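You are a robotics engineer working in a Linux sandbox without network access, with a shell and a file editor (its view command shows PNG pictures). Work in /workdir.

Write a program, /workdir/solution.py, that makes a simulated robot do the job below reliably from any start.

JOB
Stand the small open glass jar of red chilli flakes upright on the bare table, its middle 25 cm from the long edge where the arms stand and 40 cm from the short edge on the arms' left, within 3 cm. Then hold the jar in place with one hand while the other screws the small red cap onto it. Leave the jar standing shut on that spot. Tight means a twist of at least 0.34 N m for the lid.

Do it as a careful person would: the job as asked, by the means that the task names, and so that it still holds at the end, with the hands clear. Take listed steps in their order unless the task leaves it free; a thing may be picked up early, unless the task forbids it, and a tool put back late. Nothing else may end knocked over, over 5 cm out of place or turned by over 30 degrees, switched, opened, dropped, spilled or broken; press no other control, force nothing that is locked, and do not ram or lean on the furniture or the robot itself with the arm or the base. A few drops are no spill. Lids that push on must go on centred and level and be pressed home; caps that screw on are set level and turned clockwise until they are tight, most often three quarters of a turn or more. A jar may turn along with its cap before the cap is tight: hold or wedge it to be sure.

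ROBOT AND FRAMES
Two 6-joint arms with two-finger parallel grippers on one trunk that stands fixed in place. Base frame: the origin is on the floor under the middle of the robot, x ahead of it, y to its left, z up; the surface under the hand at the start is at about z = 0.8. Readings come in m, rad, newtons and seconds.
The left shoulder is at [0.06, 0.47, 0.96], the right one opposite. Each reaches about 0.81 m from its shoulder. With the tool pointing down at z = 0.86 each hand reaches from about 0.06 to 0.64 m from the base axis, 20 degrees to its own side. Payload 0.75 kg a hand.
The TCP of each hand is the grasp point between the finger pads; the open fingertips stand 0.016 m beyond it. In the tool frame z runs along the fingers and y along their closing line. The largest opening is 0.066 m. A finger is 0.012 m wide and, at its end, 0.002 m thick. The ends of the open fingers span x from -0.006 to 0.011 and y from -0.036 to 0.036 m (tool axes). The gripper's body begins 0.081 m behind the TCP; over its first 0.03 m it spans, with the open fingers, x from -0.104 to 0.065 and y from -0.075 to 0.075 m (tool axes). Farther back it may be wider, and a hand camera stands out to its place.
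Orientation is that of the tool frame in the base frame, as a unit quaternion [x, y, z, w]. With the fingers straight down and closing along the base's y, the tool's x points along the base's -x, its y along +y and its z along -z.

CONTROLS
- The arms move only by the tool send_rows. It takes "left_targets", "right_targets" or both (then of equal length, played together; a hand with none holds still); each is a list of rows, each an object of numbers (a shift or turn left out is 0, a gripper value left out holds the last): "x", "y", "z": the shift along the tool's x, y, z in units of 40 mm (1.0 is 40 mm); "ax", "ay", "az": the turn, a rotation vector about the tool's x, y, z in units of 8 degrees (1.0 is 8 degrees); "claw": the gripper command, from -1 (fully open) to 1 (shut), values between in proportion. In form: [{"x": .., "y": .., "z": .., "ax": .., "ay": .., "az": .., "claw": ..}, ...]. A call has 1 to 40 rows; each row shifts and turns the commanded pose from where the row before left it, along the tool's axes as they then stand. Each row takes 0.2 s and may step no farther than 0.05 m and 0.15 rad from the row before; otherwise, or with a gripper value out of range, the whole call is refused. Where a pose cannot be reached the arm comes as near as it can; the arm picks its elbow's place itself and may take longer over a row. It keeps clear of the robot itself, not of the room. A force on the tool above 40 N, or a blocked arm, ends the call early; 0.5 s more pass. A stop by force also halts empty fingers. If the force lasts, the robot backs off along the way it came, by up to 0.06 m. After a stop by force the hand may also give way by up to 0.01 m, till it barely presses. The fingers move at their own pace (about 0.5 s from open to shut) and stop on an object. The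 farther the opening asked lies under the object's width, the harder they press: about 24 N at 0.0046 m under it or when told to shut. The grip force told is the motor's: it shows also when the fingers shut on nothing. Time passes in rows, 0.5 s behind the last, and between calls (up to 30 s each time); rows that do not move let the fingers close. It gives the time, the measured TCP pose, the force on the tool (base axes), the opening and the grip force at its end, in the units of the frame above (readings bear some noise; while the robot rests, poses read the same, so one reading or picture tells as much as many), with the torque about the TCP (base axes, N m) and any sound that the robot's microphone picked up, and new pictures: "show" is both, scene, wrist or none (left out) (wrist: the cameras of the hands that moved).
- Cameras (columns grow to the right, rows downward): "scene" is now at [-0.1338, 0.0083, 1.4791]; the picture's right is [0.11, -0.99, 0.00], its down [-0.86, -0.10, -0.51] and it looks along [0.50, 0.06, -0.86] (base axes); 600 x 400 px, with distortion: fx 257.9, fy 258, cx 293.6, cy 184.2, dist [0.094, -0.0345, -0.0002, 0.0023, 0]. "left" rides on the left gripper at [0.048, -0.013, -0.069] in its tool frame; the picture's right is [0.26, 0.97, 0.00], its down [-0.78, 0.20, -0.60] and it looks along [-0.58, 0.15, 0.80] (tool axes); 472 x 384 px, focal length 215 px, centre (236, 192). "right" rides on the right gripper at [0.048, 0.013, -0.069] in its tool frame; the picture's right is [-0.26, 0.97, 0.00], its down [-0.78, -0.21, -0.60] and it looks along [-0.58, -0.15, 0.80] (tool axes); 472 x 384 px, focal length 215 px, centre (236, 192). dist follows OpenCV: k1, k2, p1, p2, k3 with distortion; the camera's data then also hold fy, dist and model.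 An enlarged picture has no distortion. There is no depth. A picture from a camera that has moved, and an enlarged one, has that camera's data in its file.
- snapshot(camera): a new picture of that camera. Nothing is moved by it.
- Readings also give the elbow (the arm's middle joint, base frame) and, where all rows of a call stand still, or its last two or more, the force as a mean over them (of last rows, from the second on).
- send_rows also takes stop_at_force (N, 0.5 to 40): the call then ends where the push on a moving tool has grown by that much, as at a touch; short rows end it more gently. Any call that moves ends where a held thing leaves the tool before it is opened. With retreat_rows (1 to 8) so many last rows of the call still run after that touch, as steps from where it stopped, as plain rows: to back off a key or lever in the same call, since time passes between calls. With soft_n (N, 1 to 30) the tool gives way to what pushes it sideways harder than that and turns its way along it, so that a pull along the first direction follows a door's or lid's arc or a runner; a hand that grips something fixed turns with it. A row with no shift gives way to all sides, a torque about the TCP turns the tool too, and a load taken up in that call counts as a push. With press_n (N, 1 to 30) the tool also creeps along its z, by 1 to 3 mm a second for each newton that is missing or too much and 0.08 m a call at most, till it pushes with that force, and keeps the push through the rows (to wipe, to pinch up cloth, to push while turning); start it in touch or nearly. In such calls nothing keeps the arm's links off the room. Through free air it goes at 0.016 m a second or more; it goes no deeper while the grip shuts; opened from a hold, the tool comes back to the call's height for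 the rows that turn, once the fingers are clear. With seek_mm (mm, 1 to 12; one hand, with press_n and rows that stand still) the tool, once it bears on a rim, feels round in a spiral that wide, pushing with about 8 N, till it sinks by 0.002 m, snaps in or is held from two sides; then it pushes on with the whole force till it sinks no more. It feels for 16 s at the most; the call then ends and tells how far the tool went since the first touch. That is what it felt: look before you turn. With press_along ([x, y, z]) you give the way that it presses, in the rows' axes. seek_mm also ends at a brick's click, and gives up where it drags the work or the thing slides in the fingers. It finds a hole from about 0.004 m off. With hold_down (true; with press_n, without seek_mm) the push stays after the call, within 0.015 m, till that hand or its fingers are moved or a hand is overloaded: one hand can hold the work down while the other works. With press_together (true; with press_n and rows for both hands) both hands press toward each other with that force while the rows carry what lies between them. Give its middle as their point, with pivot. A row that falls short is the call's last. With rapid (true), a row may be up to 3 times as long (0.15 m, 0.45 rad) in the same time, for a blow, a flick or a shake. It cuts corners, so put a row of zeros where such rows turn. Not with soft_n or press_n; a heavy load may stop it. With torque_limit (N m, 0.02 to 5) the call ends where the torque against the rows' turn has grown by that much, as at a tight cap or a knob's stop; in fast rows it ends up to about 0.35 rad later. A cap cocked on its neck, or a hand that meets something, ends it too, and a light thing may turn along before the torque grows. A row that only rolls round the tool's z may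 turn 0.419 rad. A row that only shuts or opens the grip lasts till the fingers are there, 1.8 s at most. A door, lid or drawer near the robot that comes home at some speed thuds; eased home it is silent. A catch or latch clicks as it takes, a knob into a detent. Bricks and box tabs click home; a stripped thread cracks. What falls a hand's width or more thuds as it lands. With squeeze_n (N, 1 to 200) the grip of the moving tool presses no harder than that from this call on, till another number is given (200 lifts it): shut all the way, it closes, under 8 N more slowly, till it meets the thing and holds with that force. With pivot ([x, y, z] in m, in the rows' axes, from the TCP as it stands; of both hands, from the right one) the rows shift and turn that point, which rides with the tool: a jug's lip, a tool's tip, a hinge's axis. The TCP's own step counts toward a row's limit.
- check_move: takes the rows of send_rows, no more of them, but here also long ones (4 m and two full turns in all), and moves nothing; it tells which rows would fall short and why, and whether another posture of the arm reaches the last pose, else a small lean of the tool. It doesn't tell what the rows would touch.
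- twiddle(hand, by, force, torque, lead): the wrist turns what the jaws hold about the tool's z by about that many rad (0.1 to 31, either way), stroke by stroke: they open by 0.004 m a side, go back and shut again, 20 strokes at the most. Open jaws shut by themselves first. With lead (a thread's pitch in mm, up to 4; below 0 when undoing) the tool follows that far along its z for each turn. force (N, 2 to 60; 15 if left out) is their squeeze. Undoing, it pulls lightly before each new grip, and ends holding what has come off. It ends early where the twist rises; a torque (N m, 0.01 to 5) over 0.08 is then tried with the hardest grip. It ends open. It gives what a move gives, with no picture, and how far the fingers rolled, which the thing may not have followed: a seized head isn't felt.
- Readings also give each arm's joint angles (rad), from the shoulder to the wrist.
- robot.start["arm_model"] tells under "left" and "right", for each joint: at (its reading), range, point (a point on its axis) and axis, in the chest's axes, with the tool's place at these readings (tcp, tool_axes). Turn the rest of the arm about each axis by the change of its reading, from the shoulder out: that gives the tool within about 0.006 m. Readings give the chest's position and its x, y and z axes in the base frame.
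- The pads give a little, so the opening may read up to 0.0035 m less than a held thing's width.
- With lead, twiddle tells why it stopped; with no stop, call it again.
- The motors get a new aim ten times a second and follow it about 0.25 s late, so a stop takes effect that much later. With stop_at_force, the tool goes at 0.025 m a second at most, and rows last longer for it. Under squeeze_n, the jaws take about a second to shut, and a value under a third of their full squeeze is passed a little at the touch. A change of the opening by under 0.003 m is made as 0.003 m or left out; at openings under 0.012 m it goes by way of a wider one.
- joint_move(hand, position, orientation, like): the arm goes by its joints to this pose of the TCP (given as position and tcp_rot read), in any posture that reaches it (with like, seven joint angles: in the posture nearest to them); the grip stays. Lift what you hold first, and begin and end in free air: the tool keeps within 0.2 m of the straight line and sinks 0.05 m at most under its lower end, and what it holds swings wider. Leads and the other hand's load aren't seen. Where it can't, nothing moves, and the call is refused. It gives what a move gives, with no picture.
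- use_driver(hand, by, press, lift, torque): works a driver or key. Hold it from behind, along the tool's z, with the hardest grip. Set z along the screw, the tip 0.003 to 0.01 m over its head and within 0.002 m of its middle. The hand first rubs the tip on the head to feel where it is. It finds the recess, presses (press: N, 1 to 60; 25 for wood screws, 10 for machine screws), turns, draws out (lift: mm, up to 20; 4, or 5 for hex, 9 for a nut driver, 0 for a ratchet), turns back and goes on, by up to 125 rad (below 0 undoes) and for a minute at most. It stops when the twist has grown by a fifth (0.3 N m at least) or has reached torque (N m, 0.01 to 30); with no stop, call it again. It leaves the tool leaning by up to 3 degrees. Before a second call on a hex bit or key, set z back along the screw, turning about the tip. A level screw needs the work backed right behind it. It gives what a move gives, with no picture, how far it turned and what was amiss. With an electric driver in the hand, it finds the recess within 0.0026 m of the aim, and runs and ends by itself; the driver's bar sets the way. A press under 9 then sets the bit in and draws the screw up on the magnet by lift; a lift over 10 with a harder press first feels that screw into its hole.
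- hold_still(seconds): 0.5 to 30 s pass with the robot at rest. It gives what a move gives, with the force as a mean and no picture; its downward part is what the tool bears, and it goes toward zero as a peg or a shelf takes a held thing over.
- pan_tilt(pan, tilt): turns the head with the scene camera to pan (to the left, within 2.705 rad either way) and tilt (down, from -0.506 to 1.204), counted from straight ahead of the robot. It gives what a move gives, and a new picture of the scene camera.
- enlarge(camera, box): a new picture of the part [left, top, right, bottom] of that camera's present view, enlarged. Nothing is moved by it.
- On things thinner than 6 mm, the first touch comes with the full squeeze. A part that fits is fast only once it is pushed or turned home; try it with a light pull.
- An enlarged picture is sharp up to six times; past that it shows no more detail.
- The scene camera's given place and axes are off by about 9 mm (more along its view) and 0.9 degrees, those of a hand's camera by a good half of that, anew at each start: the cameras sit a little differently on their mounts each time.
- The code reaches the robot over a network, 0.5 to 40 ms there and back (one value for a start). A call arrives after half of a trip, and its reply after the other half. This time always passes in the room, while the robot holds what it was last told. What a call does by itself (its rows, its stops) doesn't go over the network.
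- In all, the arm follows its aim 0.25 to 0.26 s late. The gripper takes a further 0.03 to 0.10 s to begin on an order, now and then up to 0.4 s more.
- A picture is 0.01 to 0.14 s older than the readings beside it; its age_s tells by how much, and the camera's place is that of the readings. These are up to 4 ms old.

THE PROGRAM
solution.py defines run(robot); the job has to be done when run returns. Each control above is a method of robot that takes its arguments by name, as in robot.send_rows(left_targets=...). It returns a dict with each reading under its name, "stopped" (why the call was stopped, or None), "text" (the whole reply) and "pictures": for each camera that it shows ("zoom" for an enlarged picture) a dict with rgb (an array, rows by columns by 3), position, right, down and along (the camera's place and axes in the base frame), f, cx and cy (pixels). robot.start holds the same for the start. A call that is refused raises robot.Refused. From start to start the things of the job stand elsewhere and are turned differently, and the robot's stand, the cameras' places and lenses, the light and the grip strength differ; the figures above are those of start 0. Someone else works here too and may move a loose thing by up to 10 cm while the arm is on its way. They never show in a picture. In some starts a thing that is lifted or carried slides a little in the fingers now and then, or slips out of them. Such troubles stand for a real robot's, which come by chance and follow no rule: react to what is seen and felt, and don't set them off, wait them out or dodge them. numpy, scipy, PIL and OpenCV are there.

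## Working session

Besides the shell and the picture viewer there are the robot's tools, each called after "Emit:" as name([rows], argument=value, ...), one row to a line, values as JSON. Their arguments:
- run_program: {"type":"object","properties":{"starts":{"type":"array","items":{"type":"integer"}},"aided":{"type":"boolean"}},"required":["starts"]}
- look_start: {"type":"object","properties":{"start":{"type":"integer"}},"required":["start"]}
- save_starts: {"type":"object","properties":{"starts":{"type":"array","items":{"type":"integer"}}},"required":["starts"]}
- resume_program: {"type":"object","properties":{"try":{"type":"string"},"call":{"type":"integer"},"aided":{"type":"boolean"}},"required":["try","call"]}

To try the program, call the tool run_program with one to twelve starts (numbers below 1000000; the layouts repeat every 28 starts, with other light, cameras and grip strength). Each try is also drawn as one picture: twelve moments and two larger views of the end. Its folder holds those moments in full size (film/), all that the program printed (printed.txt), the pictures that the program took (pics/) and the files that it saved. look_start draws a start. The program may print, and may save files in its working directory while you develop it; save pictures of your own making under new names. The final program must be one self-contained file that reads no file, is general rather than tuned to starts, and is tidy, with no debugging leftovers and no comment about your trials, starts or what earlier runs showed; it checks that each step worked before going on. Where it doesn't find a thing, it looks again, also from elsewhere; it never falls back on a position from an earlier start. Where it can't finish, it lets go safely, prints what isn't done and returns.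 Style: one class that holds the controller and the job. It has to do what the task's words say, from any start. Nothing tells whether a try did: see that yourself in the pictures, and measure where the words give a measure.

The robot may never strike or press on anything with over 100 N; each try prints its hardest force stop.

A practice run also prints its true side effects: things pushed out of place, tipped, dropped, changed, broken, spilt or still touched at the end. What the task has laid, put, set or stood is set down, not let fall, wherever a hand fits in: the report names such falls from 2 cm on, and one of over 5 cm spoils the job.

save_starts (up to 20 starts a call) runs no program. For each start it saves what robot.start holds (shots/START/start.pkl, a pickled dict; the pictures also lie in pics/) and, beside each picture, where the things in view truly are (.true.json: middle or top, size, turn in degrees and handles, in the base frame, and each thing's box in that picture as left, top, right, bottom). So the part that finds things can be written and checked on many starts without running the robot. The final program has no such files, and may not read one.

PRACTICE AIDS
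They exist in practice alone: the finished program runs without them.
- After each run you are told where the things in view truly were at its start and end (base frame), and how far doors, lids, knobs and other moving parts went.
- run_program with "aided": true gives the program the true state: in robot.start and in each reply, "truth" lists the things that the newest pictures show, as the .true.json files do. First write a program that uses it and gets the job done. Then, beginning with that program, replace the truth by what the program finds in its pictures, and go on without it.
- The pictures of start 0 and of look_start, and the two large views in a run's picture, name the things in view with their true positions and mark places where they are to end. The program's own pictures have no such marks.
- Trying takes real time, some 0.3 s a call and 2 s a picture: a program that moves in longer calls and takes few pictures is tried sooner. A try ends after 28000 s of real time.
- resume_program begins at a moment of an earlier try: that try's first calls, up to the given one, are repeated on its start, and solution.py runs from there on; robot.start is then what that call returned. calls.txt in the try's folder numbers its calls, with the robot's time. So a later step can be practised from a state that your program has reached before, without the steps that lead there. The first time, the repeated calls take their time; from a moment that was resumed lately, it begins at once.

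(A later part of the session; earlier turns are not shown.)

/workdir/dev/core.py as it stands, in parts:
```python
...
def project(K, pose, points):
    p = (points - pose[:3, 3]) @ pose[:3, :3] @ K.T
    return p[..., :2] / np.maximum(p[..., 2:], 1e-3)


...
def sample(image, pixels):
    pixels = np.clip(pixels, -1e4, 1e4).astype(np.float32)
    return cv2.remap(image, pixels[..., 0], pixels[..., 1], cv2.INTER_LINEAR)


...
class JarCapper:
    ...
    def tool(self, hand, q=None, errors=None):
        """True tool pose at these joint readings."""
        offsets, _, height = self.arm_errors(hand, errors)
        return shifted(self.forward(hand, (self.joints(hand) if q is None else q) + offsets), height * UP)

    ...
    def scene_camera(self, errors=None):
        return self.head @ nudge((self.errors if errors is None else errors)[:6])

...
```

```bash
cd /workdir; ls; ls dev runs; cat dev/core.py
```

```text
dev
pics
runs
shots
solution.py
start0
dev:
base.py
core.py
fit0.py
foot.py
fric.py
kin.py
loc.py
loc0.py
m.png
m0.png
m18.png
m27.png
m9.png
mk.sh
mont.py
o.png
ortho.py
s1.py
summ.py

runs:
003_start0
004_start0
004_start1
004_start4
004_start9
005_start3
006_start15
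006_start3
007_start1
008_start11
008_start15
008_start22
008_start3
from types import SimpleNamespace

import cv2
import numpy as np
from scipy.spatial.transform import Rotation

HANDS = ("left", "right")
JOINTS = [0, 1, 3, 4, 5, 6]
UP = np.array([0.0, 0.0, 1.0])
TABLE_Z = 0.8


def turn(rotvec):
    return cv2.Rodrigues(np.asarray(rotvec, float))[0]


def rotvec(R):
    return Rotation.from_matrix(R).as_rotvec()


def unit(v):
    return v / np.linalg.norm(v, axis=-1, keepdims=True)


def frame(R, t):
    T = np.eye(4)
    T[:3, :3], T[:3, 3] = R, t
    return T


def nudge(x):
    return frame(turn(x[:3]), x[3:6])


def hand_pose(position, heading, pitch=np.pi / 2):
    """Tool pose with a level closing line, fingers along heading and pitched down."""
    z = np.array([np.cos(heading) * np.cos(pitch), np.sin(heading) * np.cos(pitch), -np.sin(pitch)])
    y = np.array([-np.sin(heading), np.cos(heading), 0.0])
    return frame(np.stack([np.cross(y, z), y, z], 1), position)


def shifted(T, offset):
    return frame(T[:3, :3], T[:3, 3] + offset)


def pose_gap(goal, T):
    return np.r_[goal[:3, 3] - T[:3, 3], rotvec(goal[:3, :3] @ T[:3, :3].T)]


def jacobian(function, x, step=1e-5):
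    y = function(x)
    return y, np.stack([(function(x + step * e) - y) / step for e in np.eye(len(x))], -1)


def as_view(picture, pose=None):
    K = np.array([[picture["f"], 0, picture["cx"] - 0.5],
                  [0, picture.get("fy", picture["f"]), picture["cy"] - 0.5], [0, 0, 1]])
    if pose is None:
        axes = np.stack([picture["right"], picture["down"], picture["along"]], 1)
        pose = frame(Rotation.from_matrix(axes).as_matrix(), picture["position"])
    return SimpleNamespace(rgb=picture["rgb"], K=K, pose=pose)


def project(K, pose, points):
    p = (points - pose[:3, 3]) @ pose[:3, :3] @ K.T
    return p[..., :2] / np.maximum(p[..., 2:], 1e-3)


def rays(K, pose, pixels):
    pixels = np.asarray(pixels, float)
    return np.concatenate([pixels, np.ones_like(pixels[..., :1])], -1) @ np.linalg.inv(K).T @ pose[:3, :3].T


def on_level(K, pose, pixels, z=TABLE_Z):
    d = rays(K, pose, pixels)
    return pose[:3, 3] + d * (z - pose[2, 3]) / np.minimum(d[..., 2:], -1e-3)


def sample(image, pixels):
    pixels = np.clip(pixels, -1e4, 1e4).astype(np.float32)
    return cv2.remap(image, pixels[..., 0], pixels[..., 1], cv2.INTER_LINEAR)


def grain(rgb):
    """Band-passed brightness and warmth: the wood's pattern without the lighting."""
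    g = np.log(rgb.astype(np.float32) + 8)
    g = np.stack([g.mean(-1), g[..., 0] - g[..., 2]], -1)
    return cv2.GaussianBlur(g, (0, 0), 1.2) - cv2.GaussianBlur(g, (0, 0), 7)


def match_grain(seen, view, table, search, half=16, step=16):
    """Pairs patches of a hand picture with the table mosaic: pixels, mosaic pixels, weights."""
    h, w = seen.shape[:2]
    grid = np.stack(np.meshgrid(np.arange(w), np.arange(h)), -1)
    source = project(table.K, table.pose, on_level(view.K, view.pose, grid))
    expected = sample(table.rgb, source)
    usable = (expected.min(-1) > 0) & (unit(rays(view.K, view.pose, grid))[..., 2] < -0.15)
    usable = cv2.erode(usable.astype(np.uint8), np.ones((2 * half + 5,) * 2, np.uint8))
    expected = cv2.copyMakeBorder(np.clip(grain(expected), -0.15, 0.15), *[search] * 4, cv2.BORDER_CONSTANT)
    found = []
    for y in range(half, h - half, step):
        for x in range(half, w - half, step):
            patch = seen[y - half:y + half + 1, x - half:x + half + 1]
            if not usable[y, x] or not 0.006 < patch[..., 0].std() < 0.09:
                continue
            window = expected[y - half:y + half + 1 + 2 * search, x - half:x + half + 1 + 2 * search]
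            score = cv2.matchTemplate(window, np.clip(patch, -0.15, 0.15), cv2.TM_CCOEFF_NORMED)
            _, best, _, (i, j) = cv2.minMaxLoc(score)
            if best < 0.5 or min(i, j) == 0 or max(i, j) == 2 * search:
                continue
            n = score[j - 1:j + 2, i - 1:i + 2]
            slope = np.array([n[1, 2] - n[1, 0], n[2, 1] - n[0, 1]]) / 2
            skew = (n[2, 2] + n[0, 0] - n[0, 2] - n[2, 0]) / 4
            bend = -np.array([[n[1, 2] + n[1, 0] - 2 * best, skew], [skew, n[2, 1] + n[0, 1] - 2 * best]])
            sharp, axes = np.linalg.eigh(bend)
            if sharp[0] > 1e-4:
                peak = np.array([x + i, y + j]) - search + np.clip(np.linalg.solve(bend, slope), -1, 1)
                found.append([x, y, *peak, *((axes * np.sqrt(sharp / sharp[1])) @ axes.T).ravel()])
    found = np.array(found).reshape(-1, 8)
    source = project(table.K, table.pose, on_level(view.K, view.pose, found[:, 2:4]))
    return found[:, :2], source, found[:, 4:].reshape(-1, 2, 2)


def register(view, table, search):
    """Moves view.pose till the picture lies on the table mosaic; gives the pairs that agree."""
    seen, start, x = grain(view.rgb), view.pose, np.zeros(6)
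    prior = np.diag([0.1 ** -2] * 3 + [0.03 ** -2] * 3)
    random = np.random.default_rng(0)
    for reach, spread in ((search, 3.0), (8, 1.2), (3, 0.6)):
        pixels, source, weights = match_grain(seen, view, table, reach)
        if len(pixels) < 12:
            view.pose = start
            return None
        points = on_level(table.K, table.pose, source)

        def miss(x):
            return np.einsum("nij,nj->ni", weights, project(view.K, start @ nudge(x), points) - pixels)

        if reach == search:
            r, J = jacobian(miss, x)
            guesses = []
            for _ in range(400):
                k = random.choice(len(r), 3, replace=False)
                A = J[k].reshape(-1, 6)
                guesses.append(-np.linalg.solve(A.T @ A + 4 * prior, A.T @ r[k].ravel()))
            x = max(guesses, key=lambda g: np.exp(-((r + J @ g) ** 2).sum(1) / 18).sum())
        for _ in range(6):
            r, J = jacobian(miss, x)
            w = (spread / (spread ** 2 + (r ** 2).sum(1))) ** 2
            x = x - np.linalg.solve(np.einsum("n,nij,nik->jk", w, J, J) + prior,
                                    np.einsum("n,nij,ni->j", w, J, r) + prior @ x)
        view.pose = start @ nudge(x)
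    good = np.linalg.norm(miss(x), axis=1) < 0.8
    if good.sum() < 25 or good.mean() < 0.6:
        view.pose = start
        return None
    return pixels[good], source[good], weights[good]


class JarCapper:
    def __init__(self, robot):
        self.robot = robot
        self.state = robot.start
        self.chest = frame(np.array(robot.start["chest axes"]).T, robot.start["chest position"])
        self.model = {h: {k: np.array(v, float) for k, v in robot.start["arm_model"][h].items()} for h in HANDS}
        self.aim = {h: self.joints(h) for h in HANDS}
        self.lag = {h: np.array([[-3, -30, -15, -3, -6, -7], [3, 2, 8, 3, 6, 7]]) * 1e-3 for h in HANDS}
        self.mount = {h: np.linalg.inv(self.forward(h, self.aim[h])) @ as_view(robot.start["pictures"][h]).pose
                      for h in HANDS}
        self.errors = np.zeros(31)
        self.sightings = []
        self.table = None
        self.head = None

    def call(self, control, **arguments):
        reply = getattr(self.robot, control)(**arguments)
        if "left_position" in reply:
            self.state = reply
        return reply

    # Kinematics

    def forward(self, hand, q, with_jacobian=False):
        """Tool pose as the motors would read it at these joint angles."""
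        m, T, lines = self.model[hand], self.chest, []
        for i, angle in zip(JOINTS, q):
            axis, point = unit(m["axis"][i]), m["point"][i]
            lines.append((T[:3, :3] @ axis, T[:3, :3] @ point + T[:3, 3]))
            R = turn(axis * (angle - m["at"][i]))
            T = T @ frame(R, point - R @ point)
        U, _, V = np.linalg.svd(m["tool_axes"].T)
        T = T @ frame(U @ V, m["tcp"])
        if not with_jacobian:
            return T
        axes, points = np.array(lines).transpose(1, 0, 2)
        return T, np.hstack([np.cross(axes, T[:3, 3] - points), axes]).T

    def joints(self, hand):
        """Joint readings, sharpened by the finer reading of the tool's position."""
        q = np.array(self.state[hand + "_joint angles"])[JOINTS]
        T, J = self.forward(hand, q, True)
        J = J[:3]
        return q + J.T @ np.linalg.solve(J @ J.T + 0.04 * np.eye(3), self.state[hand + "_position"] - T[:3, 3])

    def arm_errors(self, hand, errors=None):
        errors = self.errors if errors is None else errors
        start = 7 + 12 * HANDS.index(hand)
        return errors[start:start + 6], errors[start + 6:start + 12], errors[6]

    def tool(self, hand, q=None, errors=None):
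        """True tool pose at these joint readings."""
        offsets, _, height = self.arm_errors(hand, errors)
        return shifted(self.forward(hand, (self.joints(hand) if q is None else q) + offsets), height * UP)

    def camera(self, hand, q=None, errors=None):
        return self.tool(hand, q, errors) @ self.mount[hand] @ nudge(self.arm_errors(hand, errors)[1])

    def scene_camera(self, errors=None):
        return self.head @ nudge((self.errors if errors is None else errors)[:6])

    def solve(self, hand, goal, seed=None, flat=False):
        """Joint readings that truly put the tool at goal, and the distance that remains."""
        offsets, _, height = self.arm_errors(hand)
        low, high = self.model[hand]["range"][JOINTS].T + [[0.03], [-0.03]]
        low[2] = 0.36
        q = np.clip(self.joints(hand) if seed is None else seed, low, high)
        weight = np.array([1, 1, 1, 0.3, 0.3, 0.3])
        for _ in range(60):
            T, J = self.forward(hand, q + offsets, True)
            gap = pose_gap(shifted(goal, -height * UP), T)
            if flat:
                q[3], J[:, 3], weight[5] = 0, 0, 0
            J, gap = J * weight[:, None], gap * weight
            step = np.linalg.solve(J.T @ J + (1e-6 + 0.1 * gap @ gap) * np.eye(6), J.T @ gap)
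            q = np.clip(q + step, low, high)
            if np.abs(step).max() < 1e-5:
                break
        return q, np.linalg.norm(gap)

    # Motion

    def rows(self, hand, path):
        rows, last = [], self.forward(hand, self.aim[hand])
        for q in path:
            T = self.forward(hand, q)
            step = np.linalg.inv(last) @ T
            values = np.r_[step[:3, 3] / 0.04, rotvec(step[:3, :3]) / np.radians(8)]
            rows.append(dict(zip(("x", "y", "z", "ax", "ay", "az"), map(float, values))))
            last = T
        return rows

    def swing(self, hand, q):
        """Joint move to an absolute aim."""
        T = self.forward(hand, q)
        self.call("joint_move", hand=hand, position=T[:3, 3].tolist(),
                  orientation=Rotation.from_matrix(T[:3, :3]).as_quat().tolist(), like=np.insert(q, 2, 0).tolist())
        self.aim[hand] = q.copy()

    def drive(self, hand, target, pace=0.02, rest=0, **options):
        """Takes the joints to target, aiming past it by what friction and sag will hold back."""
        start, lag = self.joints(hand), self.lag[hand]
        wanted = target - start
        active = np.abs(wanted) > [0.001, 0.003, 0.003, 0.002, 0.002, 0.004]
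        side = (wanted > 0).astype(int)
        aim = np.where(active, target + lag[side, range(6)], self.aim[hand])
        gap = pose_gap(self.forward(hand, aim), self.forward(hand, self.aim[hand]))
        count = int(np.ceil(max(np.linalg.norm(gap[:3]) / pace, np.linalg.norm(gap[3:]) / 0.12, 1)))
        path = np.linspace(self.aim[hand], aim, min(count, 36) + 1)
        if np.abs(path[:, 4]).min() < 0.12 or path[0, 4] * path[-1, 4] < 0:
            self.swing(hand, aim)
        else:
            reply = self.call("send_rows", **{hand + "_targets": self.rows(hand, path[1:]) + [{}] * rest}, **options)
            self.aim[hand] = aim
            if reply["stopped"] or "out of reach" in reply["text"]:
                self.aim[hand] = self.joints(hand)
                return False
        now = self.joints(hand)
        for j in np.flatnonzero(active):
            if (now[j] - start[j]) * np.sign(wanted[j]) > 0.004:
                lag[side[j], j] += 0.7 * (aim[j] - now[j] - lag[side[j], j])
            else:
                lag[side[j], j] += np.clip(target[j] - now[j], -0.006, 0.006)
        return True

    def go(self, hand, goal, pace=0.02, within=None, flat=False, seed=None, tries=6, **options):
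        """Moves the true tool to goal; within = (level, height, angle) tolerances to settle to."""
        for attempt in range(tries if within else 1):
            target, _ = self.solve(hand, goal, seed, flat)
            if not self.drive(hand, target, pace, **options):
                return False
            seed = None
            gap = pose_gap(self.tool(hand, target), self.tool(hand))
            miss = np.linalg.norm(gap[:2]), abs(gap[2]), np.linalg.norm(gap[3:])
            self.trace(hand, attempt, gap)
            if within is None or all(m <= w for m, w in zip(miss, within)):
                break
        return True

    def trace(self, *a):
        pass

    def grip(self, hand, gap, **options):
        claw = float(np.clip(1 - gap / 0.033, -1, 1))
        self.call("send_rows", **{hand + "_targets": [{"claw": claw}]}, **options)
        return self.state[hand + "_finger_gap"]

    # Seeing

    def zoom(self, centre, power):
        """Enlarged scene picture around a point."""
        lens = self.lens
        u, v = cv2.projectPoints(((centre - self.scene_camera()[:3, 3]) @ self.scene_camera()[:3, :3])[None],
                                 np.zeros(3), np.zeros(3), lens.K, lens.dist)[0].ravel()
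        h, w = lens.rgb.shape[:2]
        size = np.array([w, h]) / power
        corner = np.clip(np.array([u, v]) - size / 2, 0, [w, h] - size)
        box = [int(c) for c in np.r_[corner, corner + size]]
        return as_view(self.call("enlarge", camera="scene", box=box)["pictures"]["zoom"], self.scene_camera())

    def survey(self):
        """Parks both arms and builds a sharp mosaic of the near part of the table."""
        for hand, y in zip(HANDS, (0.44, -0.44)):
            self.swing(hand, self.solve(hand, hand_pose([0.33, y, 1.14], 0))[0])
        picture = self.call("pan_tilt", pan=0.15, tilt=0.88)["pictures"]["scene"]
        picture = self.call("snapshot", camera="scene")["pictures"]["scene"]
        self.lens = as_view(picture)
        self.lens.dist = np.array(picture["dist"], float)
        self.head = self.lens.pose
        K = np.array([[1000.0, 0, 900], [0, 1000, 400], [0, 0, 1]])
        total, weight = np.zeros((900, 1800, 3), np.float32), np.zeros((900, 1800), np.float32)
        for x in (0.62, 0.28):
            for y in (0.44, 0.08, -0.28):
                tile = self.zoom(np.array([x, y, TABLE_Z]), 3.6)
                h, w = tile.rgb.shape[:2]
                ramp = np.minimum.outer(*[np.minimum(np.arange(n), np.arange(n)[::-1]).clip(0, 30) for n in (h, w)])
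                warp = (K @ np.linalg.inv(tile.K))[:2]
                ramp = cv2.warpAffine(ramp.astype(np.float32), warp, (1800, 900))
                total += cv2.warpAffine(tile.rgb, warp, (1800, 900), flags=cv2.INTER_CUBIC) * ramp[..., None]
                weight += ramp
        rgb = np.where(weight[..., None] > 0, np.maximum(total / np.maximum(weight, 1e-6)[..., None], 1), 0)
        self.table = SimpleNamespace(rgb=rgb.astype(np.float32), K=K, pose=self.head)

    def look(self, hand, refine=True):
        """A picture from the hand at rest, placed by the table's grain where enough of it shows."""
        self.call("send_rows", **{hand + "_targets": [{}]}, show="wrist")
        q = self.joints(hand)
        view = as_view(self.state["pictures"][hand], self.camera(hand, q))
        known = sum(s.hand == hand for s in self.sightings)
        pairs = register(view, self.table, 60 if known < 2 else 24) if refine else None
        view.placed = pairs is not None
        if view.placed:
            keep = np.linspace(0, len(pairs[0]) - 1, min(80, len(pairs[0]))).astype(int)
            self.sightings.append(SimpleNamespace(hand=hand, q=q, K=view.K, play=np.zeros(6),
                                                  pairs=[p[keep] for p in pairs]))
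            self.calibrate()
            view.pose = self.camera(hand, q + self.sightings[-1].play)
        return view

    def calibrate(self):
        """Fits joint offsets, camera mounts and the scene camera's pose to all sightings."""
        arm = [0.06] * 6 + [0.007] * 3 + [0.004] * 3
        prior = np.diag(np.array([0.012] * 3 + [0.008] * 3 + [0.004] + arm * 2) ** -2)
        play = np.diag(np.array([0.002, 0.002, 0.003, 0.004, 0.004, 0.008]) ** -2)
        for _ in range(6):
            A, b, parts = prior.copy(), prior @ self.errors, []
            for s in self.sightings:
                pixels, source, weights = s.pairs
                used = np.r_[0:7, 7 + 12 * HANDS.index(s.hand) + np.arange(12)]

                def miss(x):
                    errors = self.errors.copy()
                    errors[used] = x
                    points = on_level(self.table.K, self.scene_camera(errors), source)
                    seen = project(s.K, self.camera(s.hand, s.q + s.play, errors), points)
                    return np.einsum("nij,nj->ni", weights, seen - pixels).ravel() / 0.4

                r, J = jacobian(miss, self.errors[used])
                P = J[:, 7:13]
                solved = np.linalg.solve(P.T @ P + play, np.c_[P.T @ J, P.T @ r + play @ s.play])
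                A[np.ix_(used, used)] += J.T @ J - J.T @ P @ solved[:, :-1]
                b[used] += J.T @ r - J.T @ P @ solved[:, -1]
                parts.append((s, used, solved))
            step = -np.linalg.solve(A, b)
            self.errors = self.errors + step
            for s, used, solved in parts:
                s.play = s.play - solved[:, -1] - solved[:, :-1] @ step[used]
            if np.abs(step).max() < 5e-4:
                break
        self.table.pose = self.scene_camera()
```

```bash
cd /workdir; cat dev/foot.py; cat dev/s1.py; cat dev/mk.sh; cat dev/mont.py
```

```text
import pickle,sys,time,traceback
np.set_printoptions(precision=4,suppress=True,linewidth=200)
class Spy:
    def __init__(s,r): s.r=r;s.start=r.start;s.Refused=r.Refused;s.log=[('start',{},r.start)]
    def __getattr__(s,n):
        def f(**k):
            try: o=getattr(s.r,n)(**k)
            except s.r.Refused as e:
                print('REFUSED',n,e);raise
            s.log.append((n,k,o))
            ex=[x for x in o['text'].split('\n') if not x.startswith(('left_','right_','chest','head','time','left joints','right joints','truth','stops so far'))] if n not in('enlarge','snapshot') else []
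            if ex: print('   #%d'%(len(s.log)-1),n,' | '.join(ex)[:600])
            return o
        return f
    def truth(s,name):
        for n,k,o in s.log[::-1]:
            for th in o.get('truth') or []:
                if th['name']==name: return th
def mm(x): return (np.asarray(x)*1000).round(1)
def dg(x): return np.degrees(x).round(2)
class Dev(JarCapper):
    marks=None
    def trace(s,hand,attempt,gap): print('    go',hand,attempt,mm(gap[:3]),dg(gap[3:]),'t',s.state['time'],'F',s.state[hand+'_wrist_force'])
    def look(s,hand,refine=True):
        p0=s.camera(hand);t=time.time();v=super().look(hand,refine)
        g=pose_gap(v.pose,p0)
        print('  look #%d'%(len(s.robot.log)-1),hand,v.placed,len(s.sightings[-1].pairs[0]) if v.placed else 0,'pred err',mm(g[:3]),dg(g[3:]),'play',dg(s.sightings[-1].play) if v.placed else '', '%.1fs'%(time.time()-t))
        s.mark('look_'+hand,view=v);return v
    def zoom(s,c,p):
        v=super().zoom(c,p)
        if s.table is not None: s.mark('zoom',view=v)
        return v
    def mark(s,tag,**k):
        if s.marks is None: s.marks=[]
        s.marks.append(dict(tag=tag,call=len(s.robot.log)-1,q={h:s.joints(h) for h in HANDS},tool={h:s.tool(h) for h in HANDS},gap={h:s.state[h+'_finger_gap'] for h in HANDS},
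            truth={n:s.robot.truth(n) for n in('spice jar','lid','cereal bowl')},errors=s.errors.copy(),**k))
    def tr(s,tag=''):
        o=[]
        for n in('spice jar','lid'):
            t=s.robot.truth(n)
            if t: o.append(f"{n} {t['centre']} yaw {t['yaw']} tilt {t['tilt']}")
        print(tag,' | '.join(o))
def run(robot):
    spy=Spy(robot);f=open('out.txt','w');so=sys.stdout;sys.stdout=f
    j=Dev(spy)
    try: script(j,spy)
    except Exception: traceback.print_exc(file=f);print('EXC',repr(sys.exc_info()[1]),file=so)
    finally:
        sys.stdout=so;f.close()
        d={k:v for k,v in j.__dict__.items() if k!='robot'}
        if d.get('table') is not None: d['table']=SimpleNamespace(**{**d['table'].__dict__,'rgb':d['table'].rgb.astype(np.float16)})
        pickle.dump(d,open('state.pkl','wb'))
        pickle.dump([(n,k,{a:b for a,b in o.items() if a!='pictures'}) for n,k,o in spy.log],open('log.pkl','wb'))
def script(j,spy):
    jar=np.array(spy.truth('spice jar')['centre']);lid=np.array(spy.truth('lid')['centre']);goal=lid+[0.11,0.06,-0.009]
    j.survey()
    j.zoom(jar,6);j.zoom(lid,6)
    for p,hd in (([0.33,0.30,0.98],0.6),([0.45,0.15,0.95],-1.9),([0.35,0.1,0.95],0.9),(lid+[0,0,0.06],-0.8)):
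        j.go('left',hand_pose(p,hd),0.035);j.look('left')
    j.go('left',hand_pose(lid+[0,0,0.04],-0.8),within=(0.001,0.002,0.015));j.look('left')
    j.go('left',hand_pose([0.35,0.25,1.0],-0.4),0.035)
    j.go('left',hand_pose([0.33,0.44,1.1],0),0.035)
    for p,hd,pit in (([0.33,-0.25,1.02],1.9,90),([0.36,-0.05,1.0],0.2,90),([0.45,0.05,1.0],0.9,55)):
        j.go('right',hand_pose(p,hd,np.radians(pit)),0.035);j.look('right')
    # side view of the gripper
    p=np.array([0.36,0.1,1.02]);d=unit(p+[0,-0.1,0]-j.scene_camera()[:3,3]);z=unit(np.array([0.45,0.85,-0.0]));z=unit(z-d*(d@z));y=-d
    T=frame(np.stack([np.cross(y,z),y,z],1),p)
    q,e=j.solve('right',T);print('side',q,e)
    if e<0.01:
        q0=j.aim['right'].copy()
        for f in (0.25,0.5,0.75,1): j.swing('right',q0+f*(q-q0))
        j.call('hold_still',seconds=1);j.zoom(p-0.12*z,2.5)
        for f in (0.75,0.5,0.25,0): j.swing('right',q0+f*(q-q0))
    hd=np.arctan2(jar[1]+0.47,jar[0]-0.06)
    T=hand_pose(jar,hd,np.radians(60))
    q,e=j.solve('right',shifted(T,-0.16*T[:3,2]),seed=np.array([hd,0,1.5,0,1,0.]),flat=True);j.swing('right',q);j.look('right')
    j.go('right',shifted(T,-0.08*T[:3,2]),flat=True,within=(0.002,0.003,0.015));j.look('right')
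    print('errors',j.errors)
cat dev/core.py dev/foot.py dev/$1.py > solution.py
import sys,cv2,numpy as np
def mont(files,out,cols,scale=1.0,labels=None):
    ims=[cv2.imread(f) if isinstance(f,str) else f for f in files]
    ims=[cv2.resize(i,None,fx=scale,fy=scale,interpolation=cv2.INTER_AREA if scale<1 else cv2.INTER_CUBIC) for i in ims]
    h=max(i.shape[0] for i in ims);w=max(i.shape[1] for i in ims)
    rows=(len(ims)+cols-1)//cols
    M=np.zeros((rows*h,cols*w,3),np.uint8)
    for k,i in enumerate(ims):
        r,c=divmod(k,cols);M[r*h:r*h+i.shape[0],c*w:c*w+i.shape[1]]=i
        if labels: cv2.putText(M,str(labels[k]),(c*w+4,r*h+16),cv2.FONT_HERSHEY_SIMPLEX,0.5,(0,255,255),1)
    cv2.imwrite(out,M)
if __name__=='__main__':
    out=sys.argv[1];cols=int(sys.argv[2]);sc=float(sys.argv[3]);fs=sys.argv[4:]
    mont(fs,out,cols,sc,[f.split('/')[-1] for f in fs])
```

```bash
cd /workdir; ls runs/008_start3 runs/008_start3/pics; cat runs/008_start3/out.txt | cut -c1-220; cat runs/008_start3/printed.txt | head -30
```

```text
runs/008_start3:
calls.txt
film
film.png
log.pkl
out.txt
pics
printed.txt
solution.py
state.pkl

runs/008_start3/pics:
000_left.json
000_left.png
000_right.json
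000_right.png
000_scene.json
000_scene.png
003_scene.json
003_scene.png
004_scene.json
004_scene.png
005_zoom.json
005_zoom.png
006_zoom.json
006_zoom.png
007_zoom.json
007_zoom.png
008_zoom.json
008_zoom.png
009_zoom.json
009_zoom.png
010_zoom.json
010_zoom.png
011_zoom.json
011_zoom.png
012_zoom.json
012_zoom.png
014_left.json
014_left.png
017_left.json
017_left.png
020_left.json
020_left.png
023_left.json
023_left.png
029_left.json
029_left.png
034_right.json
034_right.png
037_right.json
037_right.png
039_right.json
039_right.png
047_zoom.json
047_zoom.png
055_right.json
055_right.png
060_right.json
060_right.png
    go left 0 [-1.5  0.9  1.5] [-0.29 -0.16 -0.24] t 6.8 F [1.9, 0.2, 6.8]
  look #14 left True 80 pred err [  1.5   6.8 -17.6] [0.99 0.93 0.16] play [-0.    0.    0.   -0.   -0.01 -0.01] 2.8s
    go left 0 [-0.4  0.  -1.3] [-0.11 -0.32  0.09] t 13.7 F [-17.4, 14.7, -6.0]
  look #16 left True 80 pred err [-15.5 -10.7   3.3] [ 0.94  0.49 -0.07] play [ 0.02  0.    0.03 -0.02  0.08  0.03] 3.0s
    go left 0 [ 1.7 -1.2  9. ] [-0.87 -0.73  0.21] t 21.0 F [9.1, -11.1, -1.6]
  look #18 left True 80 pred err [4.9 5.5 8. ] [-0.   -0.29  0.52] play [-0.05 -0.07  0.09 -0.1   0.    0.05] 2.5s
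    go left 0 [ 0.6 -1.4  1.3] [-0.07 -0.17  0.15] t 26.3 F [-17.6, 23.2, -2.2]
  look #20 left True 80 pred err [3.4 2.7 2. ] [0.06 0.05 0.  ] play [-0.07 -0.05 -0.02  0.01  0.13 -0.04] 3.5s
    go left 0 [ 0.2 -1.1  1.8] [-0.27 -0.17 -0.13] t 29.1 F [4.2, -4.5, 5.7]
    go left 1 [ 0.4 -1.1  2.7] [-0.29 -0.18 -0.23] t 29.9 F [2.2, -2.4, 5.1]
    go left 2 [ 0.2 -0.4  2.2] [-0.08 -0.17 -0.26] t 30.6 F [-15.0, 21.4, -1.0]
    go left 3 [ 0.1 -0.   1.9] [-0.02 -0.12 -0.24] t 31.3 F [-10.9, 14.6, 0.9]
  look #25 left True 80 pred err [0.5 0.6 0.8] [ 0.   -0.01  0.02] play [-0.05 -0.03  0.01 -0.01  0.07 -0.04] 2.8s
    go left 0 [-2.  -1.  -1.9] [0.27 0.18 0.01] t 35.6 F [12.3, -9.5, 3.6]
    go left 0 [ 2.3 -0.3 -1.1] [-0.19  0.45  0.59] t 37.6 F [11.8, -2.1, 6.3]
    go right 0 [0.2 1.4 2.6] [ 0.2  -0.16 -0.23] t 41.4 F [1.1, 0.7, 6.1]
  look #29 right True 80 pred err [12.5  7.5  2.7] [-0.49 -2.96  6.87] play [ 0.    0.   -0.   -0.01 -0.01 -0.09] 2.4s
    go right 0 [ 1.5 -1.4  1.5] [ 0.26 -0.14 -0.14] t 47.0 F [-14.4, -19.9, -7.0]
  look #31 right True 80 pred err [-7.2 -3.8  2.7] [-1.07  1.71 -0.28] play [ 0.01  0.02  0.06  0.06  0.16 -0.03] 3.1s
    go right 0 [0.4 1.4 2.5] [ 0.66 -0.52  0.16] t 51.4 F [-16.2, -20.1, -5.0]
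  look #33 right True 80 pred err [ 2.2 -2.6 -1.8] [-0.35 -0.34  0.09] play [-0.03 -0.    0.04 -0.1   0.08 -0.09] 1.9s
side [ 0.9721  0.6289  1.6378  2.7946  1.0004 -1.9402] 1.1664838385001711e-07
  look #45 right True 80 pred err [-0.5 -0.8 -0.2] [-0.1  -0.04 -0.07] play [ 0.02 -0.    0.05 -0.1  -0.02  0.14] 2.0s
    go right 0 [ 1.5  0.8 -4.4] [-0.63  0.33  0.21] t 71.4 F [-0.4, 1.3, 6.9]
    go right 1 [1.7 1.8 1.6] [ 0.12 -0.31  0.15] t 72.1 F [-5.2, -2.0, 1.6]
    go right 2 [1.1 2.1 2.7] [ 0.44 -0.42  0.17] t 72.8 F [-9.8, -7.8, -0.9]
    go right 3 [-0.9 -1.2  0.3] [-0.46  0.08  0.23] t 73.5 F [-9.1, -7.6, 1.4]
  look #50 right True 80 pred err [ 0.1 -0.3  0.4] [ 0.04 -0.01 -0.16] play [-0.02 -0.03  0.03 -0.1   0.    0.09] 1.8s
errors [-0.0051  0.0024 -0.0039  0.0083 -0.006  -0.0345 -0.0015 -0.0056  0.0031  0.0045 -0.0143  0.0198  0.0059  0.0074 -0.0064 -0.0052  0.0016  0.0039  0.0061  0.0194  0.009  -0.0082 -0.0241 -0.0214
 -0.0943  0.005  -0.0136 -0.011  -0.0039 -0.0001 -0.0034]
```

View /workdir/start0/pics/000_scene.png

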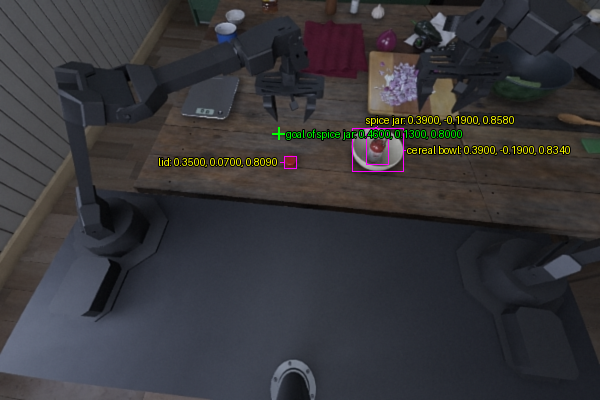

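```bash
cd /workdir; python3 dev/mont.py dev/m.png 2 1.0 runs/008_start3/pics/047_zoom.png runs/008_start3/pics/011_zoom.png runs/008_start3/pics/012_zoom.png runs/008_start3/pics/029_left.png runs/008_start3/pics/055_right.png runs/008_start3/pics/060_right.png
```

```text
(no output)
```

View /workdir/dev/m.png

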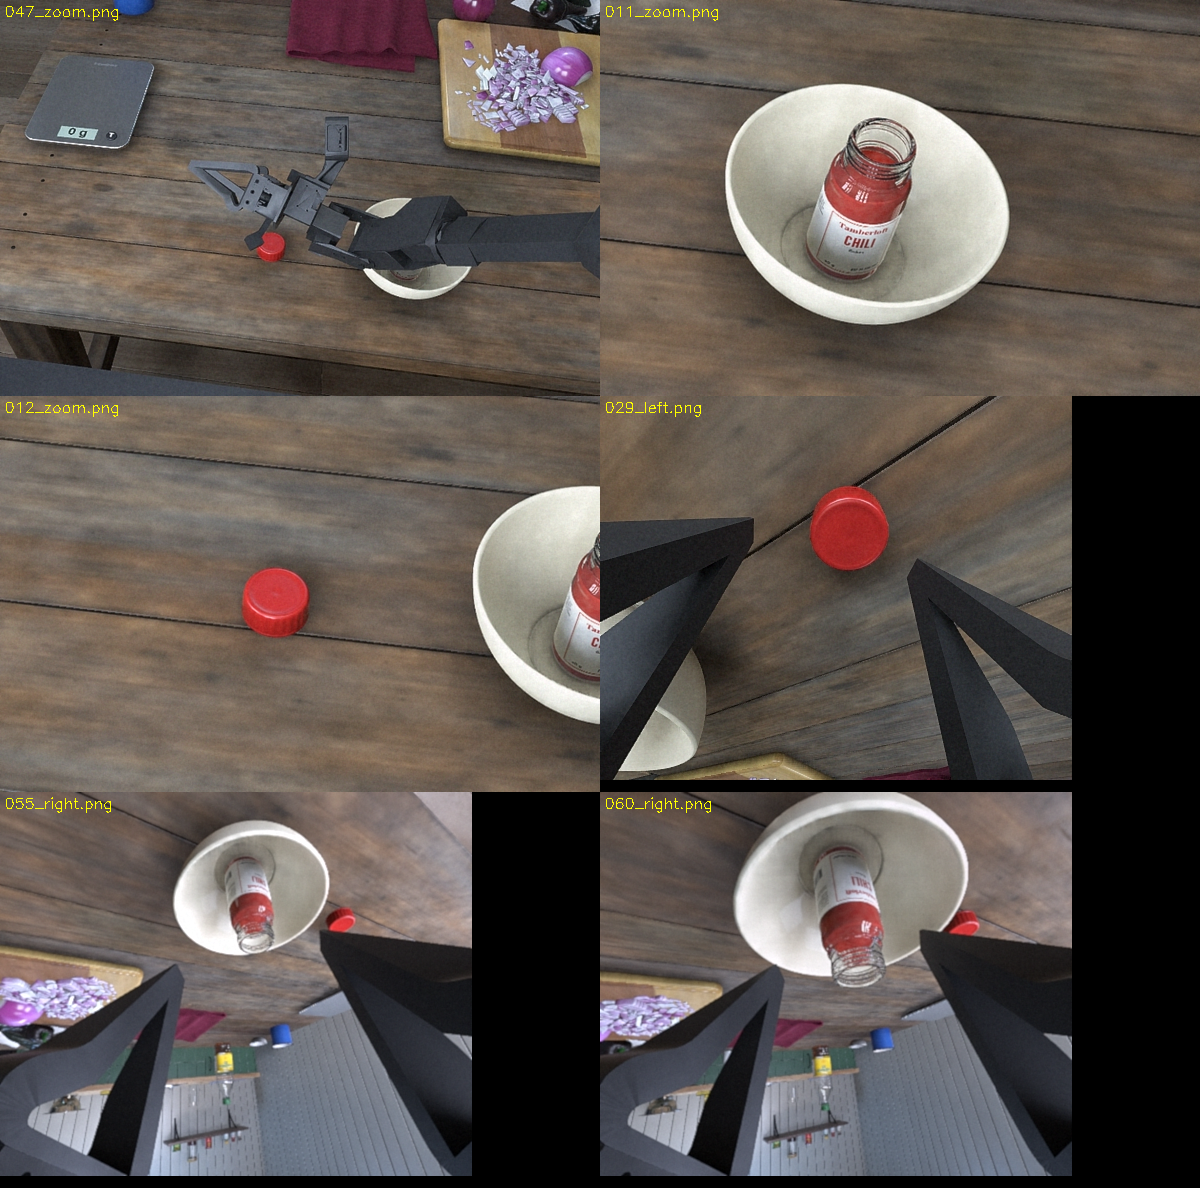

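```bash
cd /workdir; cat > dev/ld.py <<'E'
import pickle,sys,numpy as np,cv2
sys.path.insert(0,'/workdir/dev')
from core import *
np.set_printoptions(precision=4,suppress=True,linewidth=200)
def load(d):
    s=pickle.load(open(f'/workdir/runs/{d}/state.pkl','rb'))
    j=JarCapper.__new__(JarCapper);j.__dict__.update(s)
    if j.table is not None: j.table.rgb=j.table.rgb.astype(np.float32)
    return j
def mm(x): return (np.asarray(x)*1000).round(1)
def dg(x): return np.degrees(x).round(2)
E
cat > dev/t.py <<'E'
from ld import *
j=load('008_start3')
m=[m for m in j.marks if m['tag']=='zoom'][2]
v=m['view'];T=j.tool('right',m['q']['right']);P=j.scene_camera()
xs=np.arange(-0.14,0.10,0.0003);zs=np.arange(-0.30,0.04,0.0003)
Z,X=np.meshgrid(zs,xs)
pts=np.stack([X,0*X,Z],-1)@T[:3,:3].T+T[:3,3]
im=sample(v.rgb,project(v.K,P,pts))[...,::-1].copy()
im=np.clip(im*1.5,0,255).astype(np.uint8)
for x in np.arange(-0.14,0.1,0.02):
    r=int((x+0.14)/0.0003);cv2.line(im,(0,r),(im.shape[1],r),(0,255,0),1);cv2.putText(im,'%d'%round(x*1000),(2,r-2),0,0.4,(0,255,255))
for z in np.arange(-0.3,0.04,0.02):
    c=int((z+0.3)/0.0003);cv2.line(im,(c,0),(c,im.shape[0]),(0,255,0),1);cv2.putText(im,'%d'%round(z*1000),(c+2,12),0,0.4,(0,255,255))
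cv2.imwrite('/workdir/dev/m.png',im)
print(np.linalg.inv(T)@P)
E
cd dev; python3 t.py
```

```text
[[-0.4178  0.9013  0.1147 -0.0416]
 [-0.1435  0.0591 -0.9879  0.7116]
 [-0.8971 -0.4292  0.1046 -0.123 ]
 [ 0.      0.      0.      1.    ]]
```

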